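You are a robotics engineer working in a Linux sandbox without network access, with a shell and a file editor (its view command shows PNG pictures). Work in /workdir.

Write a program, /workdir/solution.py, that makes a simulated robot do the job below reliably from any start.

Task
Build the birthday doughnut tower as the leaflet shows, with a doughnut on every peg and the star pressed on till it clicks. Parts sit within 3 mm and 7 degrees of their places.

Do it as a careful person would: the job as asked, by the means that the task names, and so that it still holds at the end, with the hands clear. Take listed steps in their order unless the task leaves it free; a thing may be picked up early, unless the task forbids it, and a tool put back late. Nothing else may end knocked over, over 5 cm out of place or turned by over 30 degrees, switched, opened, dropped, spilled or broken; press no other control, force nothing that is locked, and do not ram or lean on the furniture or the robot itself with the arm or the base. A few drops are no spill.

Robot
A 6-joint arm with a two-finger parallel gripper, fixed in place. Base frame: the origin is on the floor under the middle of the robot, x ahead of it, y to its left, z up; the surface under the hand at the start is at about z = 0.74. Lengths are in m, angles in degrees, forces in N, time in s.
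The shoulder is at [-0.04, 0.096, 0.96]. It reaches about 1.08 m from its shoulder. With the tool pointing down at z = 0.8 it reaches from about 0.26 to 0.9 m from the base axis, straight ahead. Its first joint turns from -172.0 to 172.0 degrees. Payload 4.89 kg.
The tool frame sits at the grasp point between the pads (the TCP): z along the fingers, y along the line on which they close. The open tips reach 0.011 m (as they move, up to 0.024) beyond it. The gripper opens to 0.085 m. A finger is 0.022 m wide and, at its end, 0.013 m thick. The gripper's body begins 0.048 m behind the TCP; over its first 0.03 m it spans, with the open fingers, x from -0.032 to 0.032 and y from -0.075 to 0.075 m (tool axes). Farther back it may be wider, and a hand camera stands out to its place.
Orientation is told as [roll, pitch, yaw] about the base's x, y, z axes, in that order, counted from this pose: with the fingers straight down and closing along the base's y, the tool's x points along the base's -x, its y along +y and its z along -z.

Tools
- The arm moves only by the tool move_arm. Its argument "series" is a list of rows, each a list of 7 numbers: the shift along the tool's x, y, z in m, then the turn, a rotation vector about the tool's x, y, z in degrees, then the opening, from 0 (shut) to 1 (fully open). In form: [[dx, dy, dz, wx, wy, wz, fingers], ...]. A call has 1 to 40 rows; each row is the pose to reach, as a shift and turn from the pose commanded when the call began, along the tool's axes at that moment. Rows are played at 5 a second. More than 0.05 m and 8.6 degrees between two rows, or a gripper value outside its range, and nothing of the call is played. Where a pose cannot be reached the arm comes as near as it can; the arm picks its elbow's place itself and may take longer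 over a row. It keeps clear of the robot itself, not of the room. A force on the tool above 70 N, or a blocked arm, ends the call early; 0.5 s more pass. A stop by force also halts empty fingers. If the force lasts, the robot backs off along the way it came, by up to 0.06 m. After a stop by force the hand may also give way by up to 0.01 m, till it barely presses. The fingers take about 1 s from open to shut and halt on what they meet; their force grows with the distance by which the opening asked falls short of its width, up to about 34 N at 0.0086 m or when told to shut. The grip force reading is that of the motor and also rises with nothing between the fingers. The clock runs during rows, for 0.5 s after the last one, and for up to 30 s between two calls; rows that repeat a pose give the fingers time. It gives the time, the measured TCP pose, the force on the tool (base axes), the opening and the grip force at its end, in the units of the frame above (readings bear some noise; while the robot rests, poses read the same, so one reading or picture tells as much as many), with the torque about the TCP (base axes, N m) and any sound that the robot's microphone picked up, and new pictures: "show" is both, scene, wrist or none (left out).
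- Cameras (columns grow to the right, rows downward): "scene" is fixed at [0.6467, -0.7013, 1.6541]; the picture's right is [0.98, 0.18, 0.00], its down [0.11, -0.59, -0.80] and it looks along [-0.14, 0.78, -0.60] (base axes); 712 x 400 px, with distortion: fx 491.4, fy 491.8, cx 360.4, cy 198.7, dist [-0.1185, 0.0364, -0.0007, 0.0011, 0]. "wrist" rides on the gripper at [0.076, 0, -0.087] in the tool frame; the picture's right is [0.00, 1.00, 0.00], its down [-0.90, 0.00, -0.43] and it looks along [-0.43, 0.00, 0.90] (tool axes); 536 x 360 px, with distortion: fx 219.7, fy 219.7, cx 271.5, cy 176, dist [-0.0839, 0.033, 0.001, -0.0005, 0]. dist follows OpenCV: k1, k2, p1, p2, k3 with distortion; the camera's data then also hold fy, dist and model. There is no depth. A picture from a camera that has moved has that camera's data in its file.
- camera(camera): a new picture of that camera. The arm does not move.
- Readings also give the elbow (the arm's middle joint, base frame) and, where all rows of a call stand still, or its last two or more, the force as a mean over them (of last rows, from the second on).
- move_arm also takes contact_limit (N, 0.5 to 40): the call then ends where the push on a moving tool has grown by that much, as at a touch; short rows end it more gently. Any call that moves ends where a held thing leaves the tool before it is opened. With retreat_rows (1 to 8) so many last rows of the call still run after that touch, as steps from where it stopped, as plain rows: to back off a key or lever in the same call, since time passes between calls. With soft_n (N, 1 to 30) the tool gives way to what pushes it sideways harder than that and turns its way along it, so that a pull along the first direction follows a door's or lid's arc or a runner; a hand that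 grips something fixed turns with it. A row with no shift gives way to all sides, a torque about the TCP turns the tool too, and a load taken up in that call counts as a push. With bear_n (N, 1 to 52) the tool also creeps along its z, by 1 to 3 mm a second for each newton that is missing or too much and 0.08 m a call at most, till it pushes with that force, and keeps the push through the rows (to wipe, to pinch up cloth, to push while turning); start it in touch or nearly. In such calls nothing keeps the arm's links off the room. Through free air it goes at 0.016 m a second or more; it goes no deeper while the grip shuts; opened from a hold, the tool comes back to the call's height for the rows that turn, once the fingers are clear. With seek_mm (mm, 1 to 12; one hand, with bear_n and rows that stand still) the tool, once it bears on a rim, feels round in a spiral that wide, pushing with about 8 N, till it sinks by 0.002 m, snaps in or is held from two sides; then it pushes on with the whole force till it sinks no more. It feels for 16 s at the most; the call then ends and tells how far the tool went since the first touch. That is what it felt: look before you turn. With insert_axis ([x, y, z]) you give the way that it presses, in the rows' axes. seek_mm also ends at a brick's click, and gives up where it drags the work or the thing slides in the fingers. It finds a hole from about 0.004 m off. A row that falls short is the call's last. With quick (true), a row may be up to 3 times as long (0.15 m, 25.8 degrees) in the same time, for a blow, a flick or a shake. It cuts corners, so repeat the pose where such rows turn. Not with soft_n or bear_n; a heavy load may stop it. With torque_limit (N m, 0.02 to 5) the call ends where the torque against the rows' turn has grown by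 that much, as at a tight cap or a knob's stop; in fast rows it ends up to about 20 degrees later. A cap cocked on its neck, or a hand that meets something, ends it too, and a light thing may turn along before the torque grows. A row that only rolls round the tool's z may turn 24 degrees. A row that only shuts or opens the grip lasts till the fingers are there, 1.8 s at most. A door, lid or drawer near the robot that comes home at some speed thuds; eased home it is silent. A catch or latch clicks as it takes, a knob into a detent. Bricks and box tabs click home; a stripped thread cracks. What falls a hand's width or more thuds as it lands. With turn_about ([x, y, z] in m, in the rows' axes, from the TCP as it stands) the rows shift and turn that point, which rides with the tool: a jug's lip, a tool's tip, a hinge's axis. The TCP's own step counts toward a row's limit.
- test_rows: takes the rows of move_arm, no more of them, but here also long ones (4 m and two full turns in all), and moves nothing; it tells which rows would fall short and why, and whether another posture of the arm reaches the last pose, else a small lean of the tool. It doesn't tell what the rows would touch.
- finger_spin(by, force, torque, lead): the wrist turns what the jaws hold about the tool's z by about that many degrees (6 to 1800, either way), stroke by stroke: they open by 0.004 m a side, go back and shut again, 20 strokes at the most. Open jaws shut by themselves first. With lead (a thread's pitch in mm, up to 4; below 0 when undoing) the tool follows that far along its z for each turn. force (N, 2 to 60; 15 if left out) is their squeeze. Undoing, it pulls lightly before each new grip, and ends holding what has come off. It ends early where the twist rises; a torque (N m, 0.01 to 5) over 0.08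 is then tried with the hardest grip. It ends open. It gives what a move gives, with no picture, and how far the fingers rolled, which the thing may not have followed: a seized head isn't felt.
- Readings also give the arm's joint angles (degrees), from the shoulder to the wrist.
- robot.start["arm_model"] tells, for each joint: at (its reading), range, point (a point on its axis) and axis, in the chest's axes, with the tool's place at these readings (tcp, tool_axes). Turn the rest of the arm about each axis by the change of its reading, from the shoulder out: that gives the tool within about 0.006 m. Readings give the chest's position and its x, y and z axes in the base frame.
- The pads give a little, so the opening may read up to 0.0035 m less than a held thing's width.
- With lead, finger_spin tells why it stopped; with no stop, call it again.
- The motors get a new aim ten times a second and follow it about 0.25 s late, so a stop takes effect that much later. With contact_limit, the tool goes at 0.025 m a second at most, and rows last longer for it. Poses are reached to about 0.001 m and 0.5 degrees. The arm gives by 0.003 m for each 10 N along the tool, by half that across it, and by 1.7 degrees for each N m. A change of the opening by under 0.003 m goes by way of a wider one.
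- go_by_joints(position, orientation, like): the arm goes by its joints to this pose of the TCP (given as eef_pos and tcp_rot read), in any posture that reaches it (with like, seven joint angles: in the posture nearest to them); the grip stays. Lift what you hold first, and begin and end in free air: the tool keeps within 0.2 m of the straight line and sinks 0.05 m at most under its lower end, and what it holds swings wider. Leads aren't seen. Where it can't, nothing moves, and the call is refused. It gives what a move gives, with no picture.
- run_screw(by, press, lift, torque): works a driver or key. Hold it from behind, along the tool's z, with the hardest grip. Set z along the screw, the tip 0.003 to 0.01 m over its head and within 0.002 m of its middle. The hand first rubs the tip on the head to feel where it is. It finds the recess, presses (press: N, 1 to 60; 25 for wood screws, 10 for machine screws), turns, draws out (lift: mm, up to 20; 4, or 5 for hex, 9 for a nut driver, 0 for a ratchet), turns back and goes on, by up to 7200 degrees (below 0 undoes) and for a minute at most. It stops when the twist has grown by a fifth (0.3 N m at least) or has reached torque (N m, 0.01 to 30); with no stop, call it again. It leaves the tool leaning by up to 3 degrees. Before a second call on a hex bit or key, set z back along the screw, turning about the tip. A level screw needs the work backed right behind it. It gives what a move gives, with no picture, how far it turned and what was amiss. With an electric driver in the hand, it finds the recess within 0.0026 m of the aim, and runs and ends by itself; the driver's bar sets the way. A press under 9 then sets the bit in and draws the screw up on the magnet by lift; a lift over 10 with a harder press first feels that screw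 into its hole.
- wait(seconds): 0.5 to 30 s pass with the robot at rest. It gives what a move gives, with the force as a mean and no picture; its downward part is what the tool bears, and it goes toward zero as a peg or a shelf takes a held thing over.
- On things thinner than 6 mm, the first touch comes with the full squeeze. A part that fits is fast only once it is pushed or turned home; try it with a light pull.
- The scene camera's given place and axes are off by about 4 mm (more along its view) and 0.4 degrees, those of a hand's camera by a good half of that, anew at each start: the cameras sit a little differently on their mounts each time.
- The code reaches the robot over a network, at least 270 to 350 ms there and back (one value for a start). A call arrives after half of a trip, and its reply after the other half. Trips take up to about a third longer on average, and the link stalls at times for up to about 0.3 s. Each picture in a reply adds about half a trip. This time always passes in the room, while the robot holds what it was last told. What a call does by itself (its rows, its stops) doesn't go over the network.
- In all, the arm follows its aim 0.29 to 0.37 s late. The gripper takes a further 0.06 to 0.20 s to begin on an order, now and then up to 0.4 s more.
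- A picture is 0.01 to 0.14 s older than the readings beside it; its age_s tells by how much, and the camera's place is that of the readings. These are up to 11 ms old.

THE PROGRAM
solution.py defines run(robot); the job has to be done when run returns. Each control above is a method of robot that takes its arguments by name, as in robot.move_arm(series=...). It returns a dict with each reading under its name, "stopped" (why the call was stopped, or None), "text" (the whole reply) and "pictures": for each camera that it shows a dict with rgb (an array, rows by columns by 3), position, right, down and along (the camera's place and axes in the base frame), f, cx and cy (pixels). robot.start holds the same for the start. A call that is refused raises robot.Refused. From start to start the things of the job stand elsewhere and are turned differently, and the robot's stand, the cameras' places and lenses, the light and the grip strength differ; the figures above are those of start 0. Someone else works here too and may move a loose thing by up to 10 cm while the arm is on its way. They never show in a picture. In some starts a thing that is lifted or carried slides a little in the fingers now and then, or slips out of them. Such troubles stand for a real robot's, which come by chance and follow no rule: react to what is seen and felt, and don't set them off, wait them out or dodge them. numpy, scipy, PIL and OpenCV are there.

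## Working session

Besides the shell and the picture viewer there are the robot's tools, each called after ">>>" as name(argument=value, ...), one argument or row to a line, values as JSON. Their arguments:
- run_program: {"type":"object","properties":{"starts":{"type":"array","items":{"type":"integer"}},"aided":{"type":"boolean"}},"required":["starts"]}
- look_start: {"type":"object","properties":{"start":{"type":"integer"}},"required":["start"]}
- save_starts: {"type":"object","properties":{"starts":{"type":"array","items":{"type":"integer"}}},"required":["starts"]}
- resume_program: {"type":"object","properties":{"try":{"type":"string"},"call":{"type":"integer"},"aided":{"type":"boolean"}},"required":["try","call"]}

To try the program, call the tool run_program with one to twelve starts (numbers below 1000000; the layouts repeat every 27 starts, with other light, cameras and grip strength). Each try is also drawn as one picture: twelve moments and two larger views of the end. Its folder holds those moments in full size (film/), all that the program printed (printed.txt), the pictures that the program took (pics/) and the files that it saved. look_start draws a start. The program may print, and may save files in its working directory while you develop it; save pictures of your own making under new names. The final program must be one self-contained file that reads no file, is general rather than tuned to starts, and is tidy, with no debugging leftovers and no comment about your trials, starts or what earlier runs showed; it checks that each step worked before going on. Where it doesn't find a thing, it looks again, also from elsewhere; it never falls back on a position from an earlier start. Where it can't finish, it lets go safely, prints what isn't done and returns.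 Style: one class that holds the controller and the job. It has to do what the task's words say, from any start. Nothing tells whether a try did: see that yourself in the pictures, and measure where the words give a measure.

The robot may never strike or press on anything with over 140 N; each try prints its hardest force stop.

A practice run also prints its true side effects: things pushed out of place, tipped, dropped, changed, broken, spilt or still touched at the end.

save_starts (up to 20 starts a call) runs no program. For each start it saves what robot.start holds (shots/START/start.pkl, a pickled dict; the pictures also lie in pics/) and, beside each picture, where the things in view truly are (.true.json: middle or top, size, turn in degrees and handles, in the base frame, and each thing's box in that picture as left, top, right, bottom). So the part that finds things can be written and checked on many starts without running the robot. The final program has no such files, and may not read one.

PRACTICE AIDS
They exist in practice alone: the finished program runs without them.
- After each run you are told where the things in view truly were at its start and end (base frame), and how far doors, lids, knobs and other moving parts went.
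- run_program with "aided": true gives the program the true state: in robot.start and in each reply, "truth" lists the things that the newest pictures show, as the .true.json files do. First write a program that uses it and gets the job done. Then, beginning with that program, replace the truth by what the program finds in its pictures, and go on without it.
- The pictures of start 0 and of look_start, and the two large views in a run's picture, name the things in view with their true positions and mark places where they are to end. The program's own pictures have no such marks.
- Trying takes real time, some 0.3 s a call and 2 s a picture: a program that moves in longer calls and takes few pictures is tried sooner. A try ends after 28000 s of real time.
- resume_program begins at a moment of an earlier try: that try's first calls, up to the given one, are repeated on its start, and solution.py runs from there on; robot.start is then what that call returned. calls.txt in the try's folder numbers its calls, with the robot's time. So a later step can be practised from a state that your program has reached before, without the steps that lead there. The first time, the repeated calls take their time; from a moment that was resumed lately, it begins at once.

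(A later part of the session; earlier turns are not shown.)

>>> run_program(
  starts=[3501,3507,3511,3515,3517,3519,3520,3522,3502,3503,3506,3510],
  aided=true,
)

```text
start 3501: the program ran to its end; ended at 2813 s after 920 calls; force stops 0; side effects: none; picture: runs/024_start3501/film.png
truly, at the start (base frame, m): round tower base middle [0.362, 0.446, 0.758], turned -48.0 degrees; long pillar middle [0.502, 0.188, 0.792], turned -92.0 degrees; middle plate middle [0.703, 0.243, 0.762], turned -132.0 degrees; short pillar middle [0.596, 0.435, 0.77], turned 148.0 degrees; top plate middle [0.571, 0.084, 0.782], turned 12.0 degrees; chocolate doughnut middle [0.054, 0.637, 0.755], turned -172.0 degrees; chocolate doughnut middle [-0.044, 0.852, 0.751], turned 118.0 degrees; chocolate doughnut middle [0.366, 0.883, 0.751], turned -76.0 degrees; chocolate doughnut middle [0.316, 0.689, 0.755], turned -150.0 degrees; chocolate doughnut middle [0.057, 0.766, 0.755], turned -17.0 degrees; chocolate doughnut middle [-0.119, 0.746, 0.751], turned 31.0 degrees; chocolate doughnut middle [0.1, 0.961, 0.751], turned -37.0 degrees; chocolate doughnut middle [0.211, 0.689, 0.755], turned -55.0 degrees; pink doughnut middle [0.002, 0.689, 0.755], turned 135.0 degrees; pink doughnut middle [0.252, 0.607, 0.755], turned 180.0 degrees; pink doughnut middle [0.159, 0.742, 0.755], turned -108.0 degrees
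truly, at the end (base frame, m): round tower base middle [0.362, 0.446, 0.758], turned -48.0 degrees; middle plate middle [0.363, 0.447, 0.821], turned -140.0 degrees; short pillar middle [0.363, 0.447, 0.851], turned -137.0 degrees; top plate middle [0.363, 0.447, 0.899], turned 43.0 degrees; chocolate doughnut middle [0.444, 0.407, 0.767], turned 131.0 degrees; chocolate doughnut middle [0.401, 0.527, 0.767], turned -16.0 degrees; chocolate doughnut middle [0.323, 0.364, 0.767], turned -98.0 degrees; chocolate doughnut middle [0.277, 0.416, 0.767], turned 147.0 degrees; chocolate doughnut middle [0.281, 0.485, 0.767], turned -98.0 degrees; chocolate doughnut middle [0.392, 0.361, 0.767], turned -17.0 degrees; chocolate doughnut middle [0.446, 0.477, 0.767], turned -5.0 degrees; pink doughnut middle [0.309, 0.452, 0.825], turned 81.0 degrees; pink doughnut middle [0.366, 0.5, 0.825], turned 85.0 degrees; pink doughnut middle [0.415, 0.443, 0.825], turned 175.0 degrees; pink doughnut middle [0.357, 0.394, 0.825], turned 172.0 degrees; white doughnut middle [0.362, 0.449, 0.889], turned 134.0 degrees
Setback: the chocolate slipped out of the fingers.
Setback: the fingers met something on the way to the pink.
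Setback: the short pillar slipped out of the fingers.
Setback: the top plate slipped out of the fingers.
Setback: the white slipped out of the fingers.
Setback: the white slipped out of the fingers.
Setback: the white slipped out of the fingers.
Setback: the white would not go into its place.
Setback: the white would not go into its place.
Setback: the white would not go into its place.
Setback: the white would not go into its place.
Setback: the white would not go into its place.
Setback: the white would not go into its place.
Stopped, as the step with the white could not be finished. Not done: white, star.

start 3507: the program ran to its end; ended at 2655 s after 822 calls; force stops 0; side effects: none; picture: runs/024_start3507/film.png
truly, at the start (base frame, m): round tower base middle [0.474, 0.488, 0.758], turned -45.0 degrees; long pillar middle [0.613, 0.466, 0.759], turned 50.0 degrees; middle plate middle [0.726, 0.362, 0.762], turned -44.0 degrees; short pillar middle [0.631, 0.18, 0.77], turned -176.0 degrees; top plate middle [0.525, 0.269, 0.788], turned 128.0 degrees; chocolate doughnut middle [0.306, 0.863, 0.755], turned 7.0 degrees; chocolate doughnut middle [0.265, 0.672, 0.755], turned 93.0 degrees; chocolate doughnut middle [0.151, 0.944, 0.751], turned -127.0 degrees; chocolate doughnut middle [0.422, 0.725, 0.755], turned -150.0 degrees; chocolate doughnut middle [0.272, 0.554, 0.755], turned 136.0 degrees; chocolate doughnut middle [0.503, 0.898, 0.751], turned -58.0 degrees; chocolate doughnut middle [0.161, 0.777, 0.755], turned -13.0 degrees; chocolate doughnut middle [0.317, 0.725, 0.755], turned -55.0 degrees; pink doughnut middle [0.108, 0.725, 0.755], turned 135.0 degrees; pink doughnut middle [0.317, 0.62, 0.755], turned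 146.0 degrees; pink doughnut middle [0.265, 0.777, 0.755], turned -108.0 degrees
truly, at the end (base frame, m): round tower base middle [0.474, 0.488, 0.758], turned -45.0 degrees; middle plate middle [0.473, 0.488, 0.821], turned -47.0 degrees; short pillar middle [0.473, 0.489, 0.851], turned 132.0 degrees; top plate middle [0.473, 0.489, 0.899], turned 132.0 degrees; chocolate doughnut middle [0.507, 0.572, 0.767], turned -31.0 degrees; chocolate doughnut middle [0.558, 0.522, 0.767], turned -97.0 degrees; chocolate doughnut middle [0.507, 0.405, 0.767], turned 167.0 degrees; chocolate doughnut middle [0.439, 0.572, 0.767], turned 125.0 degrees; chocolate doughnut middle [0.391, 0.453, 0.767], turned -150.0 degrees; chocolate doughnut middle [0.555, 0.454, 0.767], turned -54.0 degrees; chocolate doughnut middle [0.439, 0.405, 0.767], turned -104.0 degrees; pink doughnut middle [0.47, 0.436, 0.825], turned 93.0 degrees; pink doughnut middle [0.525, 0.486, 0.825], turned 72.0 degrees; pink doughnut middle [0.42, 0.491, 0.825], turned -163.0 degrees; pink doughnut middle [0.474, 0.541, 0.825], turned -179.0 degrees; white doughnut middle [0.472, 0.489, 0.889], turned -136.0 degrees
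Setback: the fingers met something on the way to the chocolate.
Setback: the chocolate slipped out of the fingers.
Setback: the middle plate slipped out of the fingers.
Setback: the pink slipped out of the fingers.
Setback: the pink slipped out of the fingers.
Setback: the short pillar slipped out of the fingers.
Setback: the white slipped out of the fingers.
Setback: the star slipped out of the fingers.
Setback: the star slipped out of the fingers.
Setback: the star slipped out of the fingers.
Setback: the fingers met something on the way to the star.
Setback: the fingers met something on the way to the star.
Setback: the fingers met something on the way to the star.
Setback: the fingers met something on the way to the star.
Setback: the fingers met something on the way to the star.
Setback: the fingers met something on the way to the star.
Stopped, as the step with the star could not be finished. Not done: star.

start 3511: the program ran to its end; ended at 2192 s after 720 calls; force stops 0; side effects: none; picture: runs/024_start3511/film.png
truly, at the start (base frame, m): round tower base middle [0.509, 0.382, 0.758], turned -45.0 degrees; long pillar middle [0.699, 0.432, 0.783], turned -140.0 degrees; middle plate middle [0.757, 0.255, 0.762], turned -45.0 degrees; short pillar middle [0.488, 0.164, 0.752], turned 168.0 degrees; top plate middle [0.615, 0.091, 0.788], turned 137.0 degrees; chocolate doughnut middle [0.196, 0.566, 0.755], turned -172.0 degrees; chocolate doughnut middle [0.301, 0.566, 0.755], turned 93.0 degrees; chocolate doughnut middle [0.41, 0.923, 0.751], turned -49.0 degrees; chocolate doughnut middle [0.458, 0.619, 0.755], turned -150.0 degrees; chocolate doughnut middle [0.301, 0.462, 0.755], turned -66.0 degrees; chocolate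 doughnut middle [0.341, 0.707, 0.755], turned -14.0 degrees; chocolate doughnut middle [0.196, 0.671, 0.755], turned -13.0 degrees; chocolate doughnut middle [0.114, 0.746, 0.751], turned 128.0 degrees; pink doughnut middle [0.144, 0.619, 0.755], turned 135.0 degrees; pink doughnut middle [0.353, 0.514, 0.755], turned 146.0 degrees; pink doughnut middle [0.229, 0.903, 0.751], turned 93.0 degrees
truly, at the end (base frame, m): round tower base middle [0.509, 0.382, 0.758], turned -45.0 degrees; middle plate middle [0.509, 0.382, 0.821], turned -45.0 degrees; short pillar middle [0.509, 0.383, 0.851], turned -45.0 degrees; top plate middle [0.509, 0.384, 0.899], turned -135.0 degrees; chocolate doughnut middle [0.591, 0.347, 0.767], turned 122.0 degrees; chocolate doughnut middle [0.474, 0.299, 0.767], turned 26.0 degrees; chocolate doughnut middle [0.593, 0.416, 0.767], turned 5.0 degrees; chocolate doughnut middle [0.475, 0.465, 0.767], turned -151.0 degrees; chocolate doughnut middle [0.426, 0.416, 0.767], turned -161.0 degrees; chocolate doughnut middle [0.426, 0.347, 0.767], turned 117.0 degrees; chocolate doughnut middle [0.543, 0.465, 0.767], turned -85.0 degrees; chocolate doughnut middle [0.543, 0.3, 0.767], turned 62.0 degrees; pink doughnut middle [0.457, 0.383, 0.825], turned 88.0 degrees; pink doughnut middle [0.563, 0.382, 0.825], turned 159.0 degrees; pink doughnut middle [0.509, 0.329, 0.825], turned 88.0 degrees; pink doughnut middle [0.509, 0.436, 0.825], turned -147.0 degrees
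Setback: the star slipped out of the fingers.
Setback: the chocolate slipped out of the fingers.
Setback: the pink slipped out of the fingers.
Setback: the pink slipped out of the fingers.
Setback: the pink slipped out of the fingers.
Setback: the short pillar slipped out of the fingers.
Setback: the top plate slipped out of the fingers.
Setback: the white slipped out of the fingers.
The tower is built, and the star has clicked.

start 3515: the program ran to its end; ended at 1413 s after 387 calls; force stops 0; side effects: none; picture: runs/024_start3515/film.png
truly, at the start (base frame, m): round tower base middle [0.58, 0.382, 0.758], turned -45.0 degrees; long pillar middle [0.684, 0.097, 0.792], turned -155.0 degrees; middle plate middle [0.828, 0.255, 0.762], turned -45.0 degrees; short pillar middle [0.709, 0.066, 0.77], turned -47.0 degrees; top plate middle [0.793, 0.012, 0.779], turned -57.0 degrees; chocolate doughnut middle [0.267, 0.566, 0.755], turned -172.0 degrees; chocolate doughnut middle [0.371, 0.566, 0.755], turned 93.0 degrees; chocolate doughnut middle [0.319, 0.723, 0.755], turned -161.0 degrees; chocolate doughnut middle [0.498, 0.574, 0.755], turned -147.0 degrees; chocolate doughnut middle [0.371, 0.462, 0.755], turned -66.0 degrees; chocolate doughnut middle [0.491, 0.865, 0.751], turned 102.0 degrees; chocolate doughnut middle [0.275, 0.874, 0.751], turned -4.0 degrees; chocolate doughnut middle [0.424, 0.619, 0.755], turned -55.0 degrees; pink doughnut middle [0.173, 0.748, 0.751], turned 6.0 degrees; pink doughnut middle [0.424, 0.514, 0.755], turned 146.0 degrees; pink doughnut middle [0.371, 0.671, 0.755], turned -108.0 degrees
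truly, at the end (base frame, m): round tower base middle [0.58, 0.382, 0.758], turned -45.0 degrees; long pillar middle [0.579, 0.382, 0.799], turned -45.0 degrees; middle plate middle [0.496, 0.464, 0.775], turned 130.0 degrees; short pillar middle [0.709, 0.066, 0.77], turned -47.0 degrees; top plate middle [0.793, 0.012, 0.779], turned -57.0 degrees; chocolate doughnut middle [0.614, 0.466, 0.767], turned 124.0 degrees; chocolate doughnut middle [0.662, 0.347, 0.767], turned 29.0 degrees; chocolate doughnut middle [0.545, 0.299, 0.767], turned 86.0 degrees; chocolate doughnut middle [0.547, 0.462, 0.767], turned -171.0 degrees; chocolate doughnut middle [0.496, 0.347, 0.767], turned -128.0 degrees; chocolate doughnut middle [0.663, 0.418, 0.767], turned -19.0 degrees; chocolate doughnut middle [0.495, 0.413, 0.767], turned -55.0 degrees; chocolate doughnut middle [0.613, 0.298, 0.767], turned -108.0 degrees; pink doughnut middle [0.173, 0.748, 0.751], turned 6.0 degrees; pink doughnut middle [0.421, 0.516, 0.755], turned 146.0 degrees; pink doughnut middle [0.369, 0.673, 0.755], turned -108.0 degrees
Setback: the chocolate slipped out of the fingers.
Setback: the middle plate slipped out of the fingers.
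Setback: the fingers did not get the middle plate.
Setback: the fingers did not get the middle plate.
Setback: the fingers did not get the middle plate.
Setback: the fingers did not get the middle plate.
Setback: the fingers did not get the middle plate.
Setback: the fingers did not get the middle plate.
Stopped, as the step with the middle plate could not be finished. Not done: middle plate, pink, short pillar, top plate, white, star.

start 3517: the program ran to its end; ended at 2100 s after 646 calls; force stops 0; side effects: none; picture: runs/024_start3517/film.png
truly, at the start (base frame, m): round tower base middle [0.538, 0.407, 0.758], turned -45.0 degrees; long pillar middle [0.71, 0.157, 0.792], turned -175.0 degrees; middle plate middle [0.785, 0.294, 0.762], turned -41.0 degrees; short pillar middle [0.578, 0.212, 0.77], turned -126.0 degrees; top plate middle [0.774, 0.03, 0.779], turned -14.0 degrees; chocolate doughnut middle [0.105, 0.73, 0.751], turned -118.0 degrees; chocolate doughnut middle [0.336, 0.602, 0.755], turned 93.0 degrees; chocolate doughnut middle [0.174, 0.791, 0.751], turned -98.0 degrees; chocolate doughnut middle [0.493, 0.654, 0.755], turned -150.0 degrees; chocolate doughnut middle [0.336, 0.497, 0.755], turned -66.0 degrees; chocolate doughnut middle [0.276, 0.913, 0.751], turned 86.0 degrees; chocolate doughnut middle [0.34, 0.812, 0.755], turned 20.0 degrees; chocolate doughnut middle [0.388, 0.654, 0.755], turned -55.0 degrees; pink doughnut middle [0.179, 0.654, 0.755], turned 135.0 degrees; pink doughnut middle [0.388, 0.549, 0.755], turned 146.0 degrees; pink doughnut middle [0.336, 0.706, 0.755], turned -108.0 degrees
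truly, at the end (base frame, m): round tower base middle [0.538, 0.407, 0.758], turned -45.0 degrees; middle plate middle [0.538, 0.408, 0.821], turned -46.0 degrees; short pillar middle [0.538, 0.407, 0.851], turned -44.0 degrees; top plate middle [0.537, 0.407, 0.899], turned -44.0 degrees; chocolate doughnut middle [0.504, 0.323, 0.767], turned -152.0 degrees; chocolate doughnut middle [0.454, 0.441, 0.767], turned 39.0 degrees; chocolate doughnut middle [0.503, 0.49, 0.767], turned -141.0 degrees; chocolate doughnut middle [0.571, 0.49, 0.767], turned 141.0 degrees; chocolate doughnut middle [0.621, 0.441, 0.767], turned -178.0 degrees; chocolate doughnut middle [0.455, 0.373, 0.767], turned 112.0 degrees; chocolate doughnut middle [0.572, 0.324, 0.767], turned 1.0 degrees; chocolate doughnut middle [0.621, 0.373, 0.767], turned -116.0 degrees; pink doughnut middle [0.485, 0.407, 0.825], turned 54.0 degrees; pink doughnut middle [0.591, 0.407, 0.825], turned 61.0 degrees; pink doughnut middle [0.538, 0.461, 0.825], turned -83.0 degrees; pink doughnut middle [0.538, 0.355, 0.825], turned -165.0 degrees
Setback: the chocolate slipped out of the fingers.
Setback: the chocolate slipped out of the fingers.
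Setback: the chocolate is not where it was.
Setback: the pink is not where it was.
Setback: the top plate slipped out of the fingers.
Setback: the star slipped out of the fingers.
The tower is built, and the star has clicked.

start 3519: the program ran to its end; ended at 1813 s after 573 calls; force stops 0; side effects: none; picture: runs/024_start3519/film.png
truly, at the start (base frame, m): round tower base middle [0.544, 0.342, 0.758], turned -134.0 degrees; long pillar middle [0.762, 0.154, 0.792], turned 158.0 degrees; middle plate middle [0.944, 0.229, 0.762], turned -59.0 degrees; short pillar middle [0.628, 0.112, 0.761], turned -152.0 degrees; top plate middle [0.815, 0.062, 0.788], turned -120.0 degrees; chocolate doughnut middle [0.267, 0.566, 0.755], turned -172.0 degrees; chocolate doughnut middle [0.57, 0.843, 0.751], turned -77.0 degrees; chocolate doughnut middle [0.45, 0.93, 0.751], turned 132.0 degrees; chocolate doughnut middle [0.697, 0.461, 0.751], turned 116.0 degrees; chocolate doughnut middle [0.13, 0.68, 0.751], turned 176.0 degrees; chocolate doughnut middle [0.407, 0.589, 0.755], turned 164.0 degrees; chocolate doughnut middle [0.29, 0.9, 0.751], turned 43.0 degrees; pink doughnut middle [0.214, 0.619, 0.755], turned 135.0 degrees; pink doughnut middle [0.368, 0.45, 0.755], turned -31.0 degrees; pink doughnut middle [0.341, 0.717, 0.755], turned 38.0 degrees; pink doughnut middle [0.476, 0.671, 0.755], turned 157.0 degrees
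truly, at the end (base frame, m): round tower base middle [0.544, 0.342, 0.758], turned -134.0 degrees; long pillar middle [0.544, 0.342, 0.799], turned -134.0 degrees; middle plate middle [0.544, 0.342, 0.821], turned -44.0 degrees; short pillar middle [0.565, 0.331, 0.839], turned -164.0 degrees; top plate middle [0.815, 0.062, 0.788], turned -120.0 degrees; chocolate doughnut middle [0.51, 0.257, 0.767], turned 113.0 degrees; chocolate doughnut middle [0.461, 0.305, 0.767], turned 167.0 degrees; chocolate doughnut middle [0.626, 0.377, 0.767], turned 146.0 degrees; chocolate doughnut middle [0.58, 0.259, 0.767], turned 100.0 degrees; chocolate doughnut middle [0.627, 0.308, 0.767], turned -59.0 degrees; pink doughnut middle [0.6, 0.344, 0.825], turned 92.0 degrees; pink doughnut middle [0.542, 0.394, 0.825], turned 64.0 degrees; pink doughnut middle [0.543, 0.287, 0.825], turned -165.0 degrees; star topper middle [0.865, 0.345, 0.785], turned -106.0 degrees
Setback: the long pillar slipped out of the fingers.
Setback: the chocolate slipped out of the fingers.
Setback: the middle plate slipped out of the fingers.
Setback: the short pillar slipped out of the fingers.
Setback: the short pillar was not found.
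Setback: the short pillar was not found.
Setback: the short pillar was not found.
Setback: the short pillar was not found.
Setback: the short pillar was not found.
Setback: the short pillar was not found.
Stopped, as the step with the short pillar could not be finished. Not done: short pillar, top plate, white, star.

start 3520: the program ran to its end; ended at 2468 s after 818 calls; force stops 0; side effects: tower star on the floor; picture: runs/024_start3520/film.png
truly, at the start (base frame, m): round tower base middle [0.474, 0.417, 0.758], turned -45.0 degrees; long pillar middle [0.487, 0.178, 0.783], turned 118.0 degrees; middle plate middle [0.815, 0.267, 0.762], turned -51.0 degrees; short pillar middle [0.816, 0.092, 0.761], turned -1.0 degrees; top plate middle [0.589, 0.221, 0.788], turned -17.0 degrees; chocolate doughnut middle [0.161, 0.602, 0.755], turned -172.0 degrees; chocolate doughnut middle [0.265, 0.602, 0.755], turned 93.0 degrees; chocolate doughnut middle [0.213, 0.759, 0.755], turned -161.0 degrees; chocolate doughnut middle [0.602, 0.553, 0.751], turned 125.0 degrees; chocolate doughnut middle [0.265, 0.497, 0.755], turned -66.0 degrees; chocolate doughnut middle [0.265, 0.811, 0.755], turned 51.0 degrees; chocolate doughnut middle [0.062, 0.736, 0.751], turned 55.0 degrees; chocolate doughnut middle [0.164, 0.846, 0.751], turned -34.0 degrees; pink doughnut middle [0.108, 0.654, 0.755], turned 135.0 degrees; pink doughnut middle [0.317, 0.549, 0.755], turned 146.0 degrees; pink doughnut middle [0.364, 0.94, 0.751], turned -90.0 degrees
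truly, at the end (base frame, m): round tower base middle [0.437, 0.355, 0.758], turned -44.0 degrees; middle plate middle [0.438, 0.354, 0.821], turned -45.0 degrees; top plate middle [0.436, 0.354, 0.899], turned 47.0 degrees; chocolate doughnut middle [0.52, 0.32, 0.767], turned 99.0 degrees; chocolate doughnut middle [0.405, 0.27, 0.767], turned 17.0 degrees; chocolate doughnut middle [0.471, 0.437, 0.767], turned -169.0 degrees; chocolate doughnut middle [0.472, 0.271, 0.767], turned 99.0 degrees; chocolate doughnut middle [0.355, 0.389, 0.767], turned -115.0 degrees; chocolate doughnut middle [0.355, 0.319, 0.767], turned 82.0 degrees; chocolate doughnut middle [0.521, 0.39, 0.767], turned -9.0 degrees; pink doughnut middle [0.385, 0.353, 0.825], turned 93.0 degrees; pink doughnut middle [0.491, 0.355, 0.825], turned 62.0 degrees; pink doughnut middle [0.438, 0.301, 0.825], turned -73.0 degrees; pink doughnut middle [0.437, 0.407, 0.825], turned -31.0 degrees; white doughnut middle [0.437, 0.353, 0.889], turned -162.0 degrees; white doughnut middle [0.438, 0.354, 0.912], turned -49.0 degrees
Setback: the base and its pegs were not made out.
Setback: the long pillar slipped out of the fingers.
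Setback: the chocolate slipped out of the fingers.
Setback: the chocolate slipped out of the fingers.
Setback: the short pillar slipped out of the fingers.
Setback: the top plate slipped out of the fingers.
Setback: the white slipped out of the fingers.
Setback: the star slipped out of the fingers.
Setback: the star was not found.
Setback: the star was not found.
Setback: the star was not found.
Setback: the star was not found.
Setback: the star was not found.
Setback: the star was not found.
Stopped, as the step with the star could not be finished. Not done: star.

start 3522: the program ran to its end; ended at 2311 s after 774 calls; force stops 0; side effects: none; picture: runs/024_start3522/film.png
truly, at the start (base frame, m): round tower base middle [0.536, 0.35, 0.758], turned -46.0 degrees; long pillar middle [0.613, 0.531, 0.783], turned -81.0 degrees; middle plate middle [0.848, 0.192, 0.762], turned 57.0 degrees; short pillar middle [0.657, 0.505, 0.761], turned -41.0 degrees; top plate middle [0.707, 0.035, 0.788], turned 64.0 degrees; chocolate doughnut middle [0.231, 0.531, 0.755], turned -172.0 degrees; chocolate doughnut middle [0.336, 0.531, 0.755], turned 93.0 degrees; chocolate doughnut middle [0.106, 0.64, 0.751], turned -20.0 degrees; chocolate doughnut middle [0.493, 0.583, 0.755], turned -150.0 degrees; chocolate doughnut middle [0.336, 0.426, 0.755], turned -66.0 degrees; chocolate doughnut middle [0.305, 0.724, 0.755], turned 138.0 degrees; chocolate doughnut middle [0.46, 0.775, 0.751], turned 78.0 degrees; chocolate doughnut middle [0.254, 0.809, 0.751], turned 55.0 degrees; pink doughnut middle [0.174, 0.729, 0.751], turned 0.0 degrees; pink doughnut middle [0.388, 0.479, 0.755], turned 146.0 degrees; pink doughnut middle [0.336,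 0.636, 0.755], turned -108.0 degrees
truly, at the end (base frame, m): round tower base middle [0.536, 0.35, 0.758], turned -46.0 degrees; middle plate middle [0.536, 0.35, 0.821], turned 43.0 degrees; short pillar middle [0.537, 0.349, 0.851], turned 44.0 degrees; top plate middle [0.536, 0.349, 0.899], turned -46.0 degrees; chocolate doughnut middle [0.503, 0.433, 0.767], turned 139.0 degrees; chocolate doughnut middle [0.572, 0.432, 0.767], turned 24.0 degrees; chocolate doughnut middle [0.622, 0.312, 0.767], turned -102.0 degrees; chocolate doughnut middle [0.569, 0.266, 0.767], turned 117.0 degrees; chocolate doughnut middle [0.452, 0.316, 0.767], turned -47.0 degrees; chocolate doughnut middle [0.499, 0.267, 0.767], turned 78.0 degrees; chocolate doughnut middle [0.62, 0.382, 0.767], turned 114.0 degrees; chocolate doughnut middle [0.456, 0.383, 0.767], turned 33.0 degrees; pink doughnut middle [0.535, 0.297, 0.825], turned 9.0 degrees; pink doughnut middle [0.484, 0.35, 0.825], turned -167.0 degrees; pink doughnut middle [0.59, 0.348, 0.825], turned -141.0 degrees; pink doughnut middle [0.538, 0.402, 0.825], turned -172.0 degrees
Setback: the long pillar slipped out of the fingers.
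Setback: the chocolate slipped out of the fingers.
Setback: the chocolate cannot be put down as it is held.
Setback: the middle plate slipped out of the fingers.
Setback: the fingers did not get the pink.
Setback: the short pillar slipped out of the fingers.
Setback: the top plate slipped out of the fingers.
Setback: the white slipped out of the fingers.
Setback: the white slipped out of the fingers.
Setback: the star slipped out of the fingers.
The tower is built, and the star has clicked.

start 3502: the program ran to its end; ended at 1951 s after 665 calls; force stops 0; side effects: none; picture: runs/024_start3502/film.png
truly, at the start (base frame, m): round tower base middle [0.442, 0.402, 0.758], turned -45.0 degrees; long pillar middle [0.613, 0.139, 0.792], turned 114.0 degrees; middle plate middle [0.746, 0.283, 0.762], turned -48.0 degrees; short pillar middle [0.772, 0.103, 0.752], turned 161.0 degrees; top plate middle [0.664, 0.069, 0.788], turned -52.0 degrees; chocolate doughnut middle [0.161, 0.602, 0.755], turned -172.0 degrees; chocolate doughnut middle [0.392, 0.602, 0.755], turned -137.0 degrees; chocolate doughnut middle [0.464, 0.826, 0.751], turned 13.0 degrees; chocolate doughnut middle [0.265, 0.497, 0.755], turned -66.0 degrees; chocolate doughnut middle [0.293, 0.795, 0.755], turned 144.0 degrees; chocolate doughnut middle [0.095, 0.818, 0.751], turned -75.0 degrees; chocolate doughnut middle [0.317, 0.654, 0.755], turned -55.0 degrees; pink doughnut middle [0.108, 0.654, 0.755], turned 135.0 degrees; pink doughnut middle [0.633, 0.488, 0.751], turned -127.0 degrees; pink doughnut middle [0.227, 0.976, 0.751], turned -35.0 degrees; pink doughnut middle [0.336, 0.552, 0.755], turned 123.0 degrees
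truly, at the end (base frame, m): round tower base middle [0.442, 0.402, 0.758], turned -45.0 degrees; middle plate middle [0.442, 0.403, 0.821], turned -46.0 degrees; short pillar middle [0.442, 0.403, 0.851], turned 44.0 degrees; top plate middle [0.443, 0.403, 0.899], turned 44.0 degrees; chocolate doughnut middle [0.358, 0.368, 0.767], turned 133.0 degrees; chocolate doughnut middle [0.406, 0.486, 0.767], turned -138.0 degrees; chocolate doughnut middle [0.476, 0.485, 0.767], turned -132.0 degrees; chocolate doughnut middle [0.524, 0.437, 0.767], turned 125.0 degrees; chocolate doughnut middle [0.525, 0.368, 0.767], turned -148.0 degrees; chocolate doughnut middle [0.406, 0.319, 0.767], turned 77.0 degrees; chocolate doughnut middle [0.475, 0.319, 0.767], turned -131.0 degrees; chocolate doughnut middle [0.358, 0.437, 0.767], turned -16.0 degrees; pink doughnut middle [0.493, 0.401, 0.825], turned 89.0 degrees; pink doughnut middle [0.441, 0.457, 0.825], turned -78.0 degrees; pink doughnut middle [0.439, 0.35, 0.825], turned 152.0 degrees; pink doughnut middle [0.388, 0.404, 0.825], turned 74.0 degrees
Setback: the chocolate slipped out of the fingers.
Setback: the chocolate slipped out of the fingers.
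Setback: the chocolate slipped out of the fingers.
Setback: the short pillar slipped out of the fingers.
Setback: the top plate slipped out of the fingers.
Setback: the white slipped out of the fingers.
Setback: the white slipped out of the fingers.
Setback: the star slipped out of the fingers.
The tower is built, and the star has clicked.

start 3503: the program ran to its end; ended at 2046 s after 671 calls; force stops 0; side effects: none; picture: runs/024_start3503/film.png
truly, at the start (base frame, m): round tower base middle [0.565, 0.364, 0.758], turned -50.0 degrees; long pillar middle [0.601, 0.137, 0.783], turned -132.0 degrees; middle plate middle [0.848, 0.261, 0.762], turned -47.0 degrees; short pillar middle [0.623, 0.119, 0.752], turned 70.0 degrees; top plate middle [0.735, 0.17, 0.788], turned -49.0 degrees; chocolate doughnut middle [0.267, 0.566, 0.755], turned -172.0 degrees; chocolate doughnut middle [0.349, 0.742, 0.755], turned -155.0 degrees; chocolate doughnut middle [0.528, 0.619, 0.755], turned -150.0 degrees; chocolate doughnut middle [0.371, 0.462, 0.755], turned -66.0 degrees; chocolate doughnut middle [0.52, 0.921, 0.751], turned -70.0 degrees; chocolate doughnut middle [0.424, 0.619, 0.755], turned -55.0 degrees; pink doughnut middle [0.156, 0.688, 0.751], turned 23.0 degrees; pink doughnut middle [0.452, 0.534, 0.755], turned 65.0 degrees; white doughnut middle [0.319, 0.514, 0.755], turned -119.0 degrees; white doughnut middle [0.319, 0.619, 0.755], turned 40.0 degrees; star topper middle [0.69, 0.233, 0.785], turned 168.0 degrees
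truly, at the end (base frame, m): round tower base middle [0.565, 0.364, 0.758], turned -50.0 degrees; middle plate middle [0.565, 0.364, 0.821], turned -50.0 degrees; top plate middle [0.564, 0.364, 0.899], turned -48.0 degrees; chocolate doughnut middle [0.645, 0.322, 0.767], turned 123.0 degrees; chocolate doughnut middle [0.607, 0.444, 0.767], turned 54.0 degrees; chocolate doughnut middle [0.594, 0.278, 0.767], turned 110.0 degrees; chocolate doughnut middle [0.537, 0.45, 0.767], turned 134.0 degrees; chocolate doughnut middle [0.485, 0.404, 0.767], turned -42.0 degrees; chocolate doughnut middle [0.651, 0.391, 0.767], turned 126.0 degrees; chocolate doughnut middle [0.479, 0.336, 0.767], turned 159.0 degrees; chocolate doughnut middle [0.524, 0.283, 0.767], turned -82.0 degrees; pink doughnut middle [0.514, 0.367, 0.825], turned -28.0 degrees; pink doughnut middle [0.618, 0.358, 0.825], turned 111.0 degrees; pink doughnut middle [0.56, 0.311, 0.825], turned 150.0 degrees; pink doughnut middle [0.57, 0.416, 0.825], turned -175.0 degrees; white doughnut middle [0.564, 0.363, 0.889], turned -75.0 degrees
Setback: the long pillar slipped out of the fingers.
Setback: the chocolate slipped out of the fingers.
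Setback: the middle plate slipped out of the fingers.
Setback: the pink slipped out of the fingers.
Setback: the white slipped out of the fingers.
Setback: the white slipped out of the fingers.
Setback: the star slipped out of the fingers.
Setback: the star slipped out of the fingers.
The tower is built, and the star has clicked.

start 3506: the program ran to its end; ended at 2045 s after 669 calls; force stops 0; side effects: none; picture: runs/024_start3506/film.png
truly, at the start (base frame, m): round tower base middle [0.438, 0.453, 0.758], turned -45.0 degrees; long pillar middle [0.282, 0.382, 0.783], turned -95.0 degrees; middle plate middle [0.687, 0.326, 0.762], turned -45.0 degrees; short pillar middle [0.622, 0.465, 0.752], turned 74.0 degrees; top plate middle [0.73, 0.133, 0.779], turned -43.0 degrees; chocolate doughnut middle [0.139, 0.608, 0.755], turned -63.0 degrees; chocolate doughnut middle [0.177, 0.794, 0.755], turned -161.0 degrees; chocolate doughnut middle [0.387, 0.689, 0.755], turned -150.0 degrees; chocolate doughnut middle [0.23, 0.532, 0.755], turned -66.0 degrees; chocolate doughnut middle [0.266, 0.968, 0.751], turned -33.0 degrees; chocolate doughnut middle [0.125, 0.742, 0.755], turned -13.0 degrees; chocolate doughnut middle [0.282, 0.689, 0.755], turned -55.0 degrees; pink doughnut middle [0.073, 0.689, 0.755], turned 135.0 degrees; pink doughnut middle [0.282, 0.585, 0.755], turned 146.0 degrees; pink doughnut middle [0.23, 0.742, 0.755], turned -108.0 degrees; pink doughnut middle [0.334, 0.742, 0.755], turned 157.0 degrees
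truly, at the end (base frame, m): round tower base middle [0.438, 0.453, 0.758], turned -45.0 degrees; middle plate middle [0.439, 0.453, 0.821], turned -45.0 degrees; short pillar middle [0.439, 0.452, 0.851], turned 132.0 degrees; top plate middle [0.439, 0.453, 0.899], turned 43.0 degrees; chocolate doughnut middle [0.404, 0.369, 0.767], turned -89.0 degrees; chocolate doughnut middle [0.356, 0.418, 0.767], turned 123.0 degrees; chocolate doughnut middle [0.472, 0.536, 0.767], turned 131.0 degrees; chocolate doughnut middle [0.472, 0.369, 0.767], turned 142.0 degrees; chocolate doughnut middle [0.355, 0.487, 0.767], turned -80.0 degrees; chocolate doughnut middle [0.522, 0.486, 0.767], turned 12.0 degrees; chocolate doughnut middle [0.521, 0.419, 0.767], turned 12.0 degrees; chocolate doughnut middle [0.404, 0.535, 0.767], turned -74.0 degrees; pink doughnut middle [0.385, 0.453, 0.825], turned 100.0 degrees; pink doughnut middle [0.49, 0.453, 0.825], turned -137.0 degrees; pink doughnut middle [0.439, 0.507, 0.825], turned -89.0 degrees; pink doughnut middle [0.44, 0.397, 0.825], turned 176.0 degrees
Setback: the chocolate slipped out of the fingers.
Setback: the pink slipped out of the fingers.
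Setback: the short pillar slipped out of the fingers.
Setback: the top plate slipped out of the fingers.
Setback: the star slipped out of the fingers.
The tower is built, and the star has clicked.

start 3510: the program ran to its end; ended at 1730 s after 579 calls; force stops 0; side effects: none; picture: runs/024_start3510/film.png
truly, at the start (base frame, m): round tower base middle [0.402, 0.399, 0.758], turned 50.0 degrees; long pillar middle [0.563, 0.484, 0.783], turned -82.0 degrees; middle plate middle [0.667, 0.309, 0.762], turned -145.0 degrees; short pillar middle [0.524, 0.519, 0.761], turned 168.0 degrees; top plate middle [0.656, 0.058, 0.779], turned -118.0 degrees; chocolate doughnut middle [-0.013, 0.821, 0.751], turned 104.0 degrees; chocolate doughnut middle [0.194, 0.602, 0.755], turned 93.0 degrees; chocolate doughnut middle [0.356, 0.893, 0.751], turned 59.0 degrees; chocolate doughnut middle [0.351, 0.654, 0.755], turned -150.0 degrees; chocolate doughnut middle [0.32, 0.808, 0.751], turned -118.0 degrees; chocolate doughnut middle [0.258, 0.934, 0.751], turned -56.0 degrees; chocolate doughnut middle [0.09, 0.706, 0.755], turned -13.0 degrees; chocolate doughnut middle [0.247, 0.654, 0.755], turned -55.0 degrees; pink doughnut middle [0.037, 0.654, 0.755], turned 135.0 degrees; pink doughnut middle [0.247, 0.549, 0.755], turned 146.0 degrees; pink doughnut middle [0.194, 0.706, 0.755], turned -108.0 degrees
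truly, at the end (base frame, m): round tower base middle [0.358, 0.388, 0.758], turned 50.0 degrees; middle plate middle [0.359, 0.388, 0.821], turned -130.0 degrees; short pillar middle [0.358, 0.388, 0.851], turned -38.0 degrees; top plate middle [0.358, 0.387, 0.899], turned -37.0 degrees; chocolate doughnut middle [0.385, 0.473, 0.767], turned 34.0 degrees; chocolate doughnut middle [0.278, 0.346, 0.767], turned 40.0 degrees; chocolate doughnut middle [0.33, 0.302, 0.767], turned 112.0 degrees; chocolate doughnut middle [0.273, 0.415, 0.767], turned 168.0 degrees; chocolate doughnut middle [0.4, 0.308, 0.767], turned -172.0 degrees; chocolate doughnut middle [0.438, 0.431, 0.767], turned 165.0 degrees; chocolate doughnut middle [0.317, 0.467, 0.767], turned -53.0 degrees; chocolate doughnut middle [0.444, 0.361, 0.767], turned -115.0 degrees; pink doughnut middle [0.354, 0.44, 0.825], turned 130.0 degrees; pink doughnut middle [0.41, 0.391, 0.825], turned 66.0 degrees; pink doughnut middle [0.363, 0.335, 0.825], turned -84.0 degrees; pink doughnut middle [0.306, 0.384, 0.825], turned -121.0 degrees
Setback: the base and its pegs were not made out.
Setback: the chocolate slipped out of the fingers.
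Setback: the short pillar slipped out of the fingers.
Setback: the star slipped out of the fingers.
The tower is built, and the star has clicked.
```

```bash
cd /workdir; for s in 3501 3507 3515 3519; do echo "=== $s"; n=$(grep -n DROPPED runs/024_start$s/dev.txt | tail -1 | cut -d: -f1); tail -n +$n runs/024_start$s/dev.txt | grep -v "score 0.[789].*ERR" | cut -c1-150 | head -22; done; grep -h -A2 PUSH runs/024_*/dev.txt | cut -c1-140
```

```text
=== 3501
506  1472  169 DROPPED white row 19 20 [ 363.5  445.6 1053.1] to tower 2
506  1472  169 PRINT Setback: the white slipped out of the fingers. (last fit 0.34 [0.  0.  0.1])
506  1472  169   HUNT white [array([ 363.2,  445.3, 1039.6])]
512  1494  180 stock [508, 510, 512] [363.2 445.3] lacking {}
512  1494  180     white [362.7 431.6 925.6] tilt 85 score 0.53 
520  1527  181 stock [514, 516, 518, 520] [361.8 445.7] lacking {}
539  1579  186 stock [523, 525, 527, 529, 531, 533, 535, 537, 539] [413.5 421.3] lacking {}
539  1579  186     star [405.2 203.5 775.6] tilt 0 score 0.66 
539  1579  186     white [365.  430.7 926.3] tilt 82 score 0.62 
545  1604  203 stock [541, 543, 545] [365.  430.7] lacking {}
545  1604  203     white [361.4 447.9 901.6] tilt 33 score 0.48 
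545  1604  203   sits False white 0 [ 4.2 -6.8 14.1] tilt 33 yaw 19.0 score 0.48 
545  1604  203 plan white [361.4 447.9 901.6] cost 0.0+0.3+0.0 w 55/71/64 tilts 33 0 tcp [ 0.   0.  24.7]
548  1630  203   standoff score 0.51 [-1.1  2.6  0.1] 
551  1639  203 STOPPED stopped in row 12: the held thing left the tool; the commanded pose is now the measured one [0.6, -0.8, -0.6]
551  1639  203 PRINT Setback: the white slipped out of the fingers. (last fit 0.51 [-1.1  2.6  0.1])
551  1639  203   HUNT white [array([361. , 448.3, 986.6])]
557  1661  215 stock [553, 555, 557] [361.  448.3] lacking {'white': 1}
565  1696  234 stock [559, 561, 563, 565] [361.8 445.7] lacking {}
565  1696  234     white [366.2 432.2 921.1] tilt 82 score 0.50 
581  1756  255 stock [567, 569, 571, 573, 575, 577, 579, 581] [413.5 421.3] lacking {}
581  1756  255     star [404.9 203.5 775.6] tilt 0 score 0.68 
=== 3507
693  2109  229 DROPPED star row 13 15 [ 471.5  491.  1095.2] to tower 3
693  2109  229 PRINT Setback: the star slipped out of the fingers. (last fit 0.06 [-0.  -0.   0.1])
693  2109  229   HUNT star [array([ 471.6,  491. , 1071.7])]
699  2128  237 stock [695, 697, 699] [471.6 491. ] lacking {}
699  2128  237     star [594.9 401.8 749.6] tilt 91 score 0.80 
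706  2159  241 stock [701, 703, 706] [594.9 401.8] lacking {}
706  2159  241     star [594.6 402.  748.8] tilt 91 score 0.84 
706  2159  244 plan star [594.6 402.  748.8] NONE
706  2159  246 plan star [594.6 402.  748.8] NONE
706  2159  249 plan star [594.6 402.  748.8] cost 5.1+4.4+1.2 w 18/25/27 tilts 2 16 tcp [  6.2 -23.1   3. ]
709  2180  249   standoff score 0.87 [ 0.5  0.1 -0. ] 
712  2188  249 STOPPED stopped in row 4: the held thing left the tool; the commanded pose is now the measured one [0.1, 0.1, -0.3]
712  2188  249 PRINT Setback: the star slipped out of the fingers. (last fit 0.87 [ 0.5  0.1 -0. ])
713  2190  250   HUNT star [array([592.8, 401.3, 757.3])]
719  2212  259 stock [715, 717, 719] [592.8 401.3] lacking {}
719  2212  259     star [593.6 404.5 748.9] tilt 91 score 0.79 
719  2212  261 plan star [593.6 404.5 748.9] NONE
719  2212  263 plan star [593.6 404.5 748.9] NONE
719  2212  265 plan star [593.6 404.5 748.9] NONE
721  2243  270   standoff score 0.06 [-0. -0.  0.] 
722  2248  270   standoff score 0.06 [-0. -0.  0.] 
725  2254  270   PUSH True star [593.6 404.5 748.9] -> [611.5 414.8 748.9] tilt 91
=== 3515
275   829  114 DROPPED middle plate row 17 18 [580.7 382.1 967.5] to tower 0
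275   829  114 PRINT Setback: the middle plate slipped out of the fingers. (last fit 0.42 [-0.2 -0.3  7.4])
275   829  114   HUNT middle plate [array([580.8, 382. , 939.2])]
281   848  157 stock [277, 279, 281] [580.8 382. ] lacking {}
281   848  157     middle plate [495.7 466.  787.2] tilt 11 score 0.43 ERR [-1.1  3.1 19. ] tilt 11/169 yaw 20.8
281   848  157     pink [422.5 514.9 758. ] tilt 0 score 0.43 ERR [ 1.5 -1.1  2.6] tilt 0/0
289   901  198 stock [283, 285, 287, 289] [580.5 382. ] lacking {}
289   901  198     middle plate [495.3 465.9 788. ] tilt 12 score 0.54 ERR [-1.6  3.  19.9] tilt 12/169 yaw -35.5
307   980  229 stock [291, 293, 295, 297, 299, 301, 303, 305, 307] [413.5 421.3] lacking {}
307   980  229     star [701.6 169.6 784.8] tilt 0 score 0.80 
307   980  229     short pillar [709.8  65.9 766.4] tilt 0 score 0.69 ERR [ 0.8 -0.1  0.9] tilt 0/0 yaw -0.1
307   980  229     middle plate [495.7 465.6 787.8] tilt 11 score 0.60 ERR [-1.   2.7 19.7] tilt 11/169 yaw -29.5
313  1031  258 stock [309, 311, 313] [495.7 465.6] lacking {}
313  1031  258     middle plate [495.5 465.7 787. ] tilt 11 score 0.54 ERR [-1.4  2.7 18.9] tilt 11/169 yaw -28.2
313  1031  259 plan middle plate [495.5 465.7 787. ] cost 0.0+0.1+0.1 w 30/46/39 tilts 11 0 tcp [ 0.   0.  33.2]
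316  1069  259   standoff score 0.59 [-0.3  0.3  0. ] ERR [-1.6  3.1 18.9] tilt 11/169 yaw -28.5
320  1079  259 PRINT Setback: the fingers did not get the middle plate. (last fit 0.59 [-0.3  0.3  0. ])
326  1100  285 stock [322, 324, 326] [495.5 465.7] lacking {}
326  1100  285     middle plate [495.4 465.6 787. ] tilt 11 score 0.54 ERR [-1.4  2.6 18.8] tilt 11/169 yaw -6.1
326  1100  285 plan middle plate [495.4 465.6 787. ] cost 0.0+0.1+0.1 w 30/46/39 tilts 11 0 tcp [ 0.   0.  33.2]
329  1135  285   standoff score 0.56 [-0.3 -0.2 -0.1] ERR [-1.6  2.5 18.7] tilt 11/169 yaw -6.4
333  1145  285 PRINT Setback: the fingers did not get the middle plate. (last fit 0.56 [-0.3 -0.2 -0.1])
=== 3519
416  1253  160 DROPPED short pillar row 13 15 [543.8 342.2 952.3] to tower 1
416  1253  160 PRINT Setback: the short pillar slipped out of the fingers. (last fit 0.23 [ 0.2 -0.3  1.7])
416  1253  160   HUNT short pillar [array([543.9, 342.4, 929.9])]
422  1274  165 stock [418, 420, 422] [543.9 342.4] lacking {'short pillar': 1}
430  1302  172 stock [424, 426, 428, 430] [543.3 341.1] lacking {'short pillar': 1}
448  1357  186 stock [432, 434, 436, 438, 440, 442, 444, 446, 448] [413.5 421.3] lacking {'short pillar': 1}
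448  1357  186     star [863.8 344.6 784.9] tilt 0 score 0.78 
448  1357  186 PRINT Setback: the short pillar was not found. (last fit 0.01 [-0. -0. -0.])
448  1357  186   HUNT short pillar []
456  1397  190 stock [450, 452, 454, 456] [543.3 341.1] lacking {'short pillar': 1}
472  1441  204 stock [458, 460, 462, 464, 466, 468, 470, 472] [413.5 421.3] lacking {'short pillar': 1}
472  1441  204     star [865.1 344.7 784. ] tilt 0 score 0.73 
472  1441  204 PRINT Setback: the short pillar was not found. (last fit 0.05 [ 0.  0. -0.])
472  1441  204   HUNT short pillar []
480  1480  209 stock [474, 476, 478, 480] [543.3 341.1] lacking {'short pillar': 1}
498  1534  222 stock [482, 484, 486, 488, 490, 492, 494, 496, 498] [413.5 421.3] lacking {'short pillar': 1}
498  1534  222     star [863.9 344.5 785.2] tilt 0 score 0.78 
498  1534  222 PRINT Setback: the short pillar was not found. (last fit 0.04 [-0.  0. -0.])
498  1534  222   HUNT short pillar []
506  1572  227 stock [500, 502, 504, 506] [543.3 341.1] lacking {'short pillar': 1}
522  1618  242 stock [508, 510, 512, 514, 516, 518, 520, 522] [413.5 421.3] lacking {'short pillar': 1}
522  1618  242     star [864.6 344.6 784.3] tilt 0 score 0.75 
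496  1445  169   PUSH False white [182.5 543.1 757.2] -> [182.5 543.1 757.2] tilt 0
496  1445  169 plan white [182.5 543.1 757.2] cost 0.0+0.1+0.0 w 55/71/64 tilts 0 0 tcp [ 0.   0.  24.7]
499  1454  169   standoff score 0.84 [-0.1  0.  -0.4] 
--
420  1253  158   PUSH False short pillar [748.4  70.7 752.4] -> [748.4  70.7 752.4] tilt 90
420  1253  159 plan short pillar [748.4  70.7 752.4] cost 2.6+0.8+1.6 w 24/40/33 tilts 37 52 tcp [18.4  0.  32.1]
423  1264  159   standoff score 0.94 [ 0.1 -0.1 -0.2] ERR [-0.2  0.1  0.3] tilt 89/90 yaw 27.0
--
575  1683  189   PUSH False white [234.6 535.  757.3] -> [234.6 535.  757.3] tilt 0
575  1683  189 plan white [234.6 535.  757.3] cost 0.0+0.1+0.0 w 55/71/64 tilts 0 0 tcp [ 0.   0.  24.7]
578  1695  189   standoff score 0.85 [-0.6  0.6 -0.8] 
--
168   532  110   PUSH True chocolate [385.  629.1 755.6] -> [397.9 677.4 755.6] tilt 0
174   552  111 stock [170, 172, 174] [397.9 677.4] lacking {}
174   552  111     white [318.9 618.3 756.8] tilt 0 score 0.85 
--
386  1136  140   PUSH False short pillar [628.7 443.7 756.4] -> [628.7 443.7 756.4] tilt 113
386  1136  140 plan short pillar [628.7 443.7 756.4] NONE
386  1136  141 plan short pillar [628.7 443.7 756.4] NONE
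--
489  1514  206   PUSH True top plate [813.7 155.5 784.2] -> [813.7 155.5 784.2] tilt 0
495  1534  209 stock [491, 493, 495] [813.7 155.5] lacking {}
495  1534  209     top plate [813.8 155.4 784.2] tilt 0 score 0.90 ERR [-0.2  0.4  0.7] tilt 0/0
--
455  1411  188   PUSH True pink [190.4 668.9 756.6] -> [147.1 693.9 756.6] tilt 0
461  1433  190 stock [457, 459, 461] [147.1 693.9] lacking {}
461  1433  190     pink [147.7 692.  756.4] tilt 0 score 0.86 ERR [-0.3  1.   1. ] tilt 0/0
--
725  2254  270   PUSH True star [593.6 404.5 748.9] -> [611.5 414.8 748.9] tilt 91
731  2274  273 stock [727, 729, 731] [611.5 414.8] lacking {}
731  2274  273     star [598.1 409.6 748.9] tilt 92 score 0.88 
--
749  2361  302   PUSH True star [598.2 411.3 748.6] -> [633.5 446.7 748.6] tilt 92
755  2381  305 stock [751, 753, 755] [633.5 446.7] lacking {}
755  2381  305     star [631.3 444.  747.8] tilt 97 score 0.77 
--
555  1658  180   PUSH False star [506.8 126.7 785.7] -> [506.8 126.7 785.7] tilt 0
555  1658  180 plan star [506.8 126.7 785.7] cost 0.0+0.3+0.6 w 6/22/15 tilts 0 0 tcp [ 0.   0.  58.4]
558  1670  181   standoff score 0.96 [ 0.2 -0.  -0.1] 
--
518  1578  207   PUSH False top plate [608.1 111.6 793.6] -> [608.1 111.6 793.6] tilt 0
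518  1578  207 plan top plate [608.1 111.6 793.6] cost 0.0+0.1+0.1 w 10/26/19 tilts 0 0 tcp [ 0.   0.  58.5]
522  1603  207   standoff score 0.91 [ 0.1 -0.2 -0.3] ERR [0.1 0.4 0.7] tilt 0/0
--
612  1814  223   PUSH False white [247.8 619.9 756.8] -> [247.8 619.9 756.8] tilt 0
618  1845  224 stock [614, 616, 618] [309.2 541.9] lacking {}
618  1845  224     white [309.3 540.8 756.1] tilt 179 score 0.87 
--
144   460   93   PUSH True chocolate [425.  618.8 756. ] -> [460.4 654.2 756. ] tilt 0
144   460   94 plan chocolate [498.3 574.6 755.7] cost 0.0+0.0+0.0 w 55/71/64 tilts 0 0 tcp [ 0.   0.  24.7]
147   468   94   standoff score 0.75 [ 0.2  0.5 -0.7] ERR [ 0.5  1.2 -0.4] tilt 0/0
--
 82   291   96   PUSH True chocolate [367.  489.1 760.3] -> [323.7 464.1 760.3] tilt 173
 88   310  104 stock [84, 86, 88] [323.7 464.1] lacking {}
 88   310  104     pink [388.8 549.2 756.6] tilt 0 score 0.84 ERR [0.8 0.2 1.3] tilt 0/0
--
156   549  151   PUSH True chocolate [138.3 690.1 761.3] -> [ 90.  677.1 761.3] tilt 30
162   569  152 stock [158, 160, 162] [323.6 505.3] lacking {}
162   569  152     pink [388.7 549.1 756.7] tilt 0 score 0.83 ERR [0.7 0.1 1.3] tilt 0/0
--
523  1735  347   PUSH False top plate [705.7 264.2 793.5] -> [705.7 264.2 793.5] tilt 0
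523  1735  347 plan top plate [705.7 264.2 793.5] cost 0.0+0.0+0.1 w 10/26/19 tilts 0 0 tcp [ 0.   0.  58.5]
526  1762  347   standoff score 0.94 [ 0.2 -0.   0. ] ERR [0.9 0.1 1. ] tilt 0/0
--
292   903  140   PUSH True middle plate [943.6 228.  754.6] -> [993.6 228.  754.6] tilt 0
298   924  145 stock [294, 296, 298] [993.6 228. ] lacking {}
298   924  145     middle plate [989.3 235.2 754.7] tilt 0 score 0.95 ERR [-0.7  0.2 -0.3] tilt 0/0 yaw -0.1
--
 79   304  103   PUSH True long pillar [487.1 176.9 773.6] -> [535.4 164.  773.6] tilt 0
 85   328  107 stock [81, 83, 85] [535.4 164. ] lacking {}
 85   328  107     top plate [601.1 231.4 794.1] tilt 0 score 0.92 ERR [ 0.1 -0.6  1.6] tilt 0/0
--
467  1446  182   PUSH False short pillar [804.4  99.3 758.8] -> [804.4  99.3 758.8] tilt 0
467  1446  182 plan short pillar [804.4  99.3 758.8] cost 0.4+0.2+0.1 w 24/40/33 tilts 0 0 tcp [ 0.   0.  38.2]
470  1462  182   standoff score 0.60 [0.  0.2 0.1] ERR [ 0.4 -0.5  2.3] tilt 0/0 yaw 0.4
--
616  1861  209   PUSH False white [213.5 653.6 757.3] -> [213.5 653.6 757.3] tilt 0
616  1861  209 plan white [213.5 653.6 757.3] cost 0.0+0.1+0.3 w 55/71/64 tilts 0 0 tcp [ 0.   0.  24.7]
620  1876  210   standoff score 0.83 [-0.5  0.  -0.1] 
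--
330  1031  204   PUSH False middle plate [649.1 298.4 782.9] -> [649.1 298.4 782.9] tilt 20
330  1031  204 plan middle plate [649.1 298.4 782.9] cost 0.0+0.1+0.0 w 30/46/39 tilts 20 0 tcp [ 0.   0.  33.2]
333  1056  204   standoff score 0.95 [ 0.3 -0.2 -0.2] ERR [1.5 0.1 0.3] tilt 20/20 yaw -1.2
--
537  1650  260   PUSH True top plate [768.2 194.9 768. ] -> [719.9 181.9 768. ] tilt 117
544  1674  264 stock [539, 541, 544] [719.9 181.9] lacking {}
544  1674  264     top plate [728.4 189.8 767.8] tilt 118 score 0.78 ERR [0.3 0.2 0.9] tilt 118/117
--
637  1897  272   PUSH False white [305.4 469.  757.1] -> [305.4 469.  757.1] tilt 0
637  1897  272 plan white [305.4 469.  757.1] cost 0.0+0.1+0.0 w 55/71/64 tilts 0 0 tcp [ 0.   0.  24.7]
640  1908  273   standoff score 0.84 [-0.2  0.4 -0.7] 
--
749  2222  303   PUSH False star [763.  294.8 752.9] -> [763.  294.8 752.9] tilt 84
749  2222  307 plan star [763.  294.8 752.9] cost 3.4+2.6+2.9 w 18/25/60 tilts 47 38 tcp [ -0.  -18.5  23.9]
753  2249  307   standoff score 0.52 [ 0.5 -0.6  0.1] 
```

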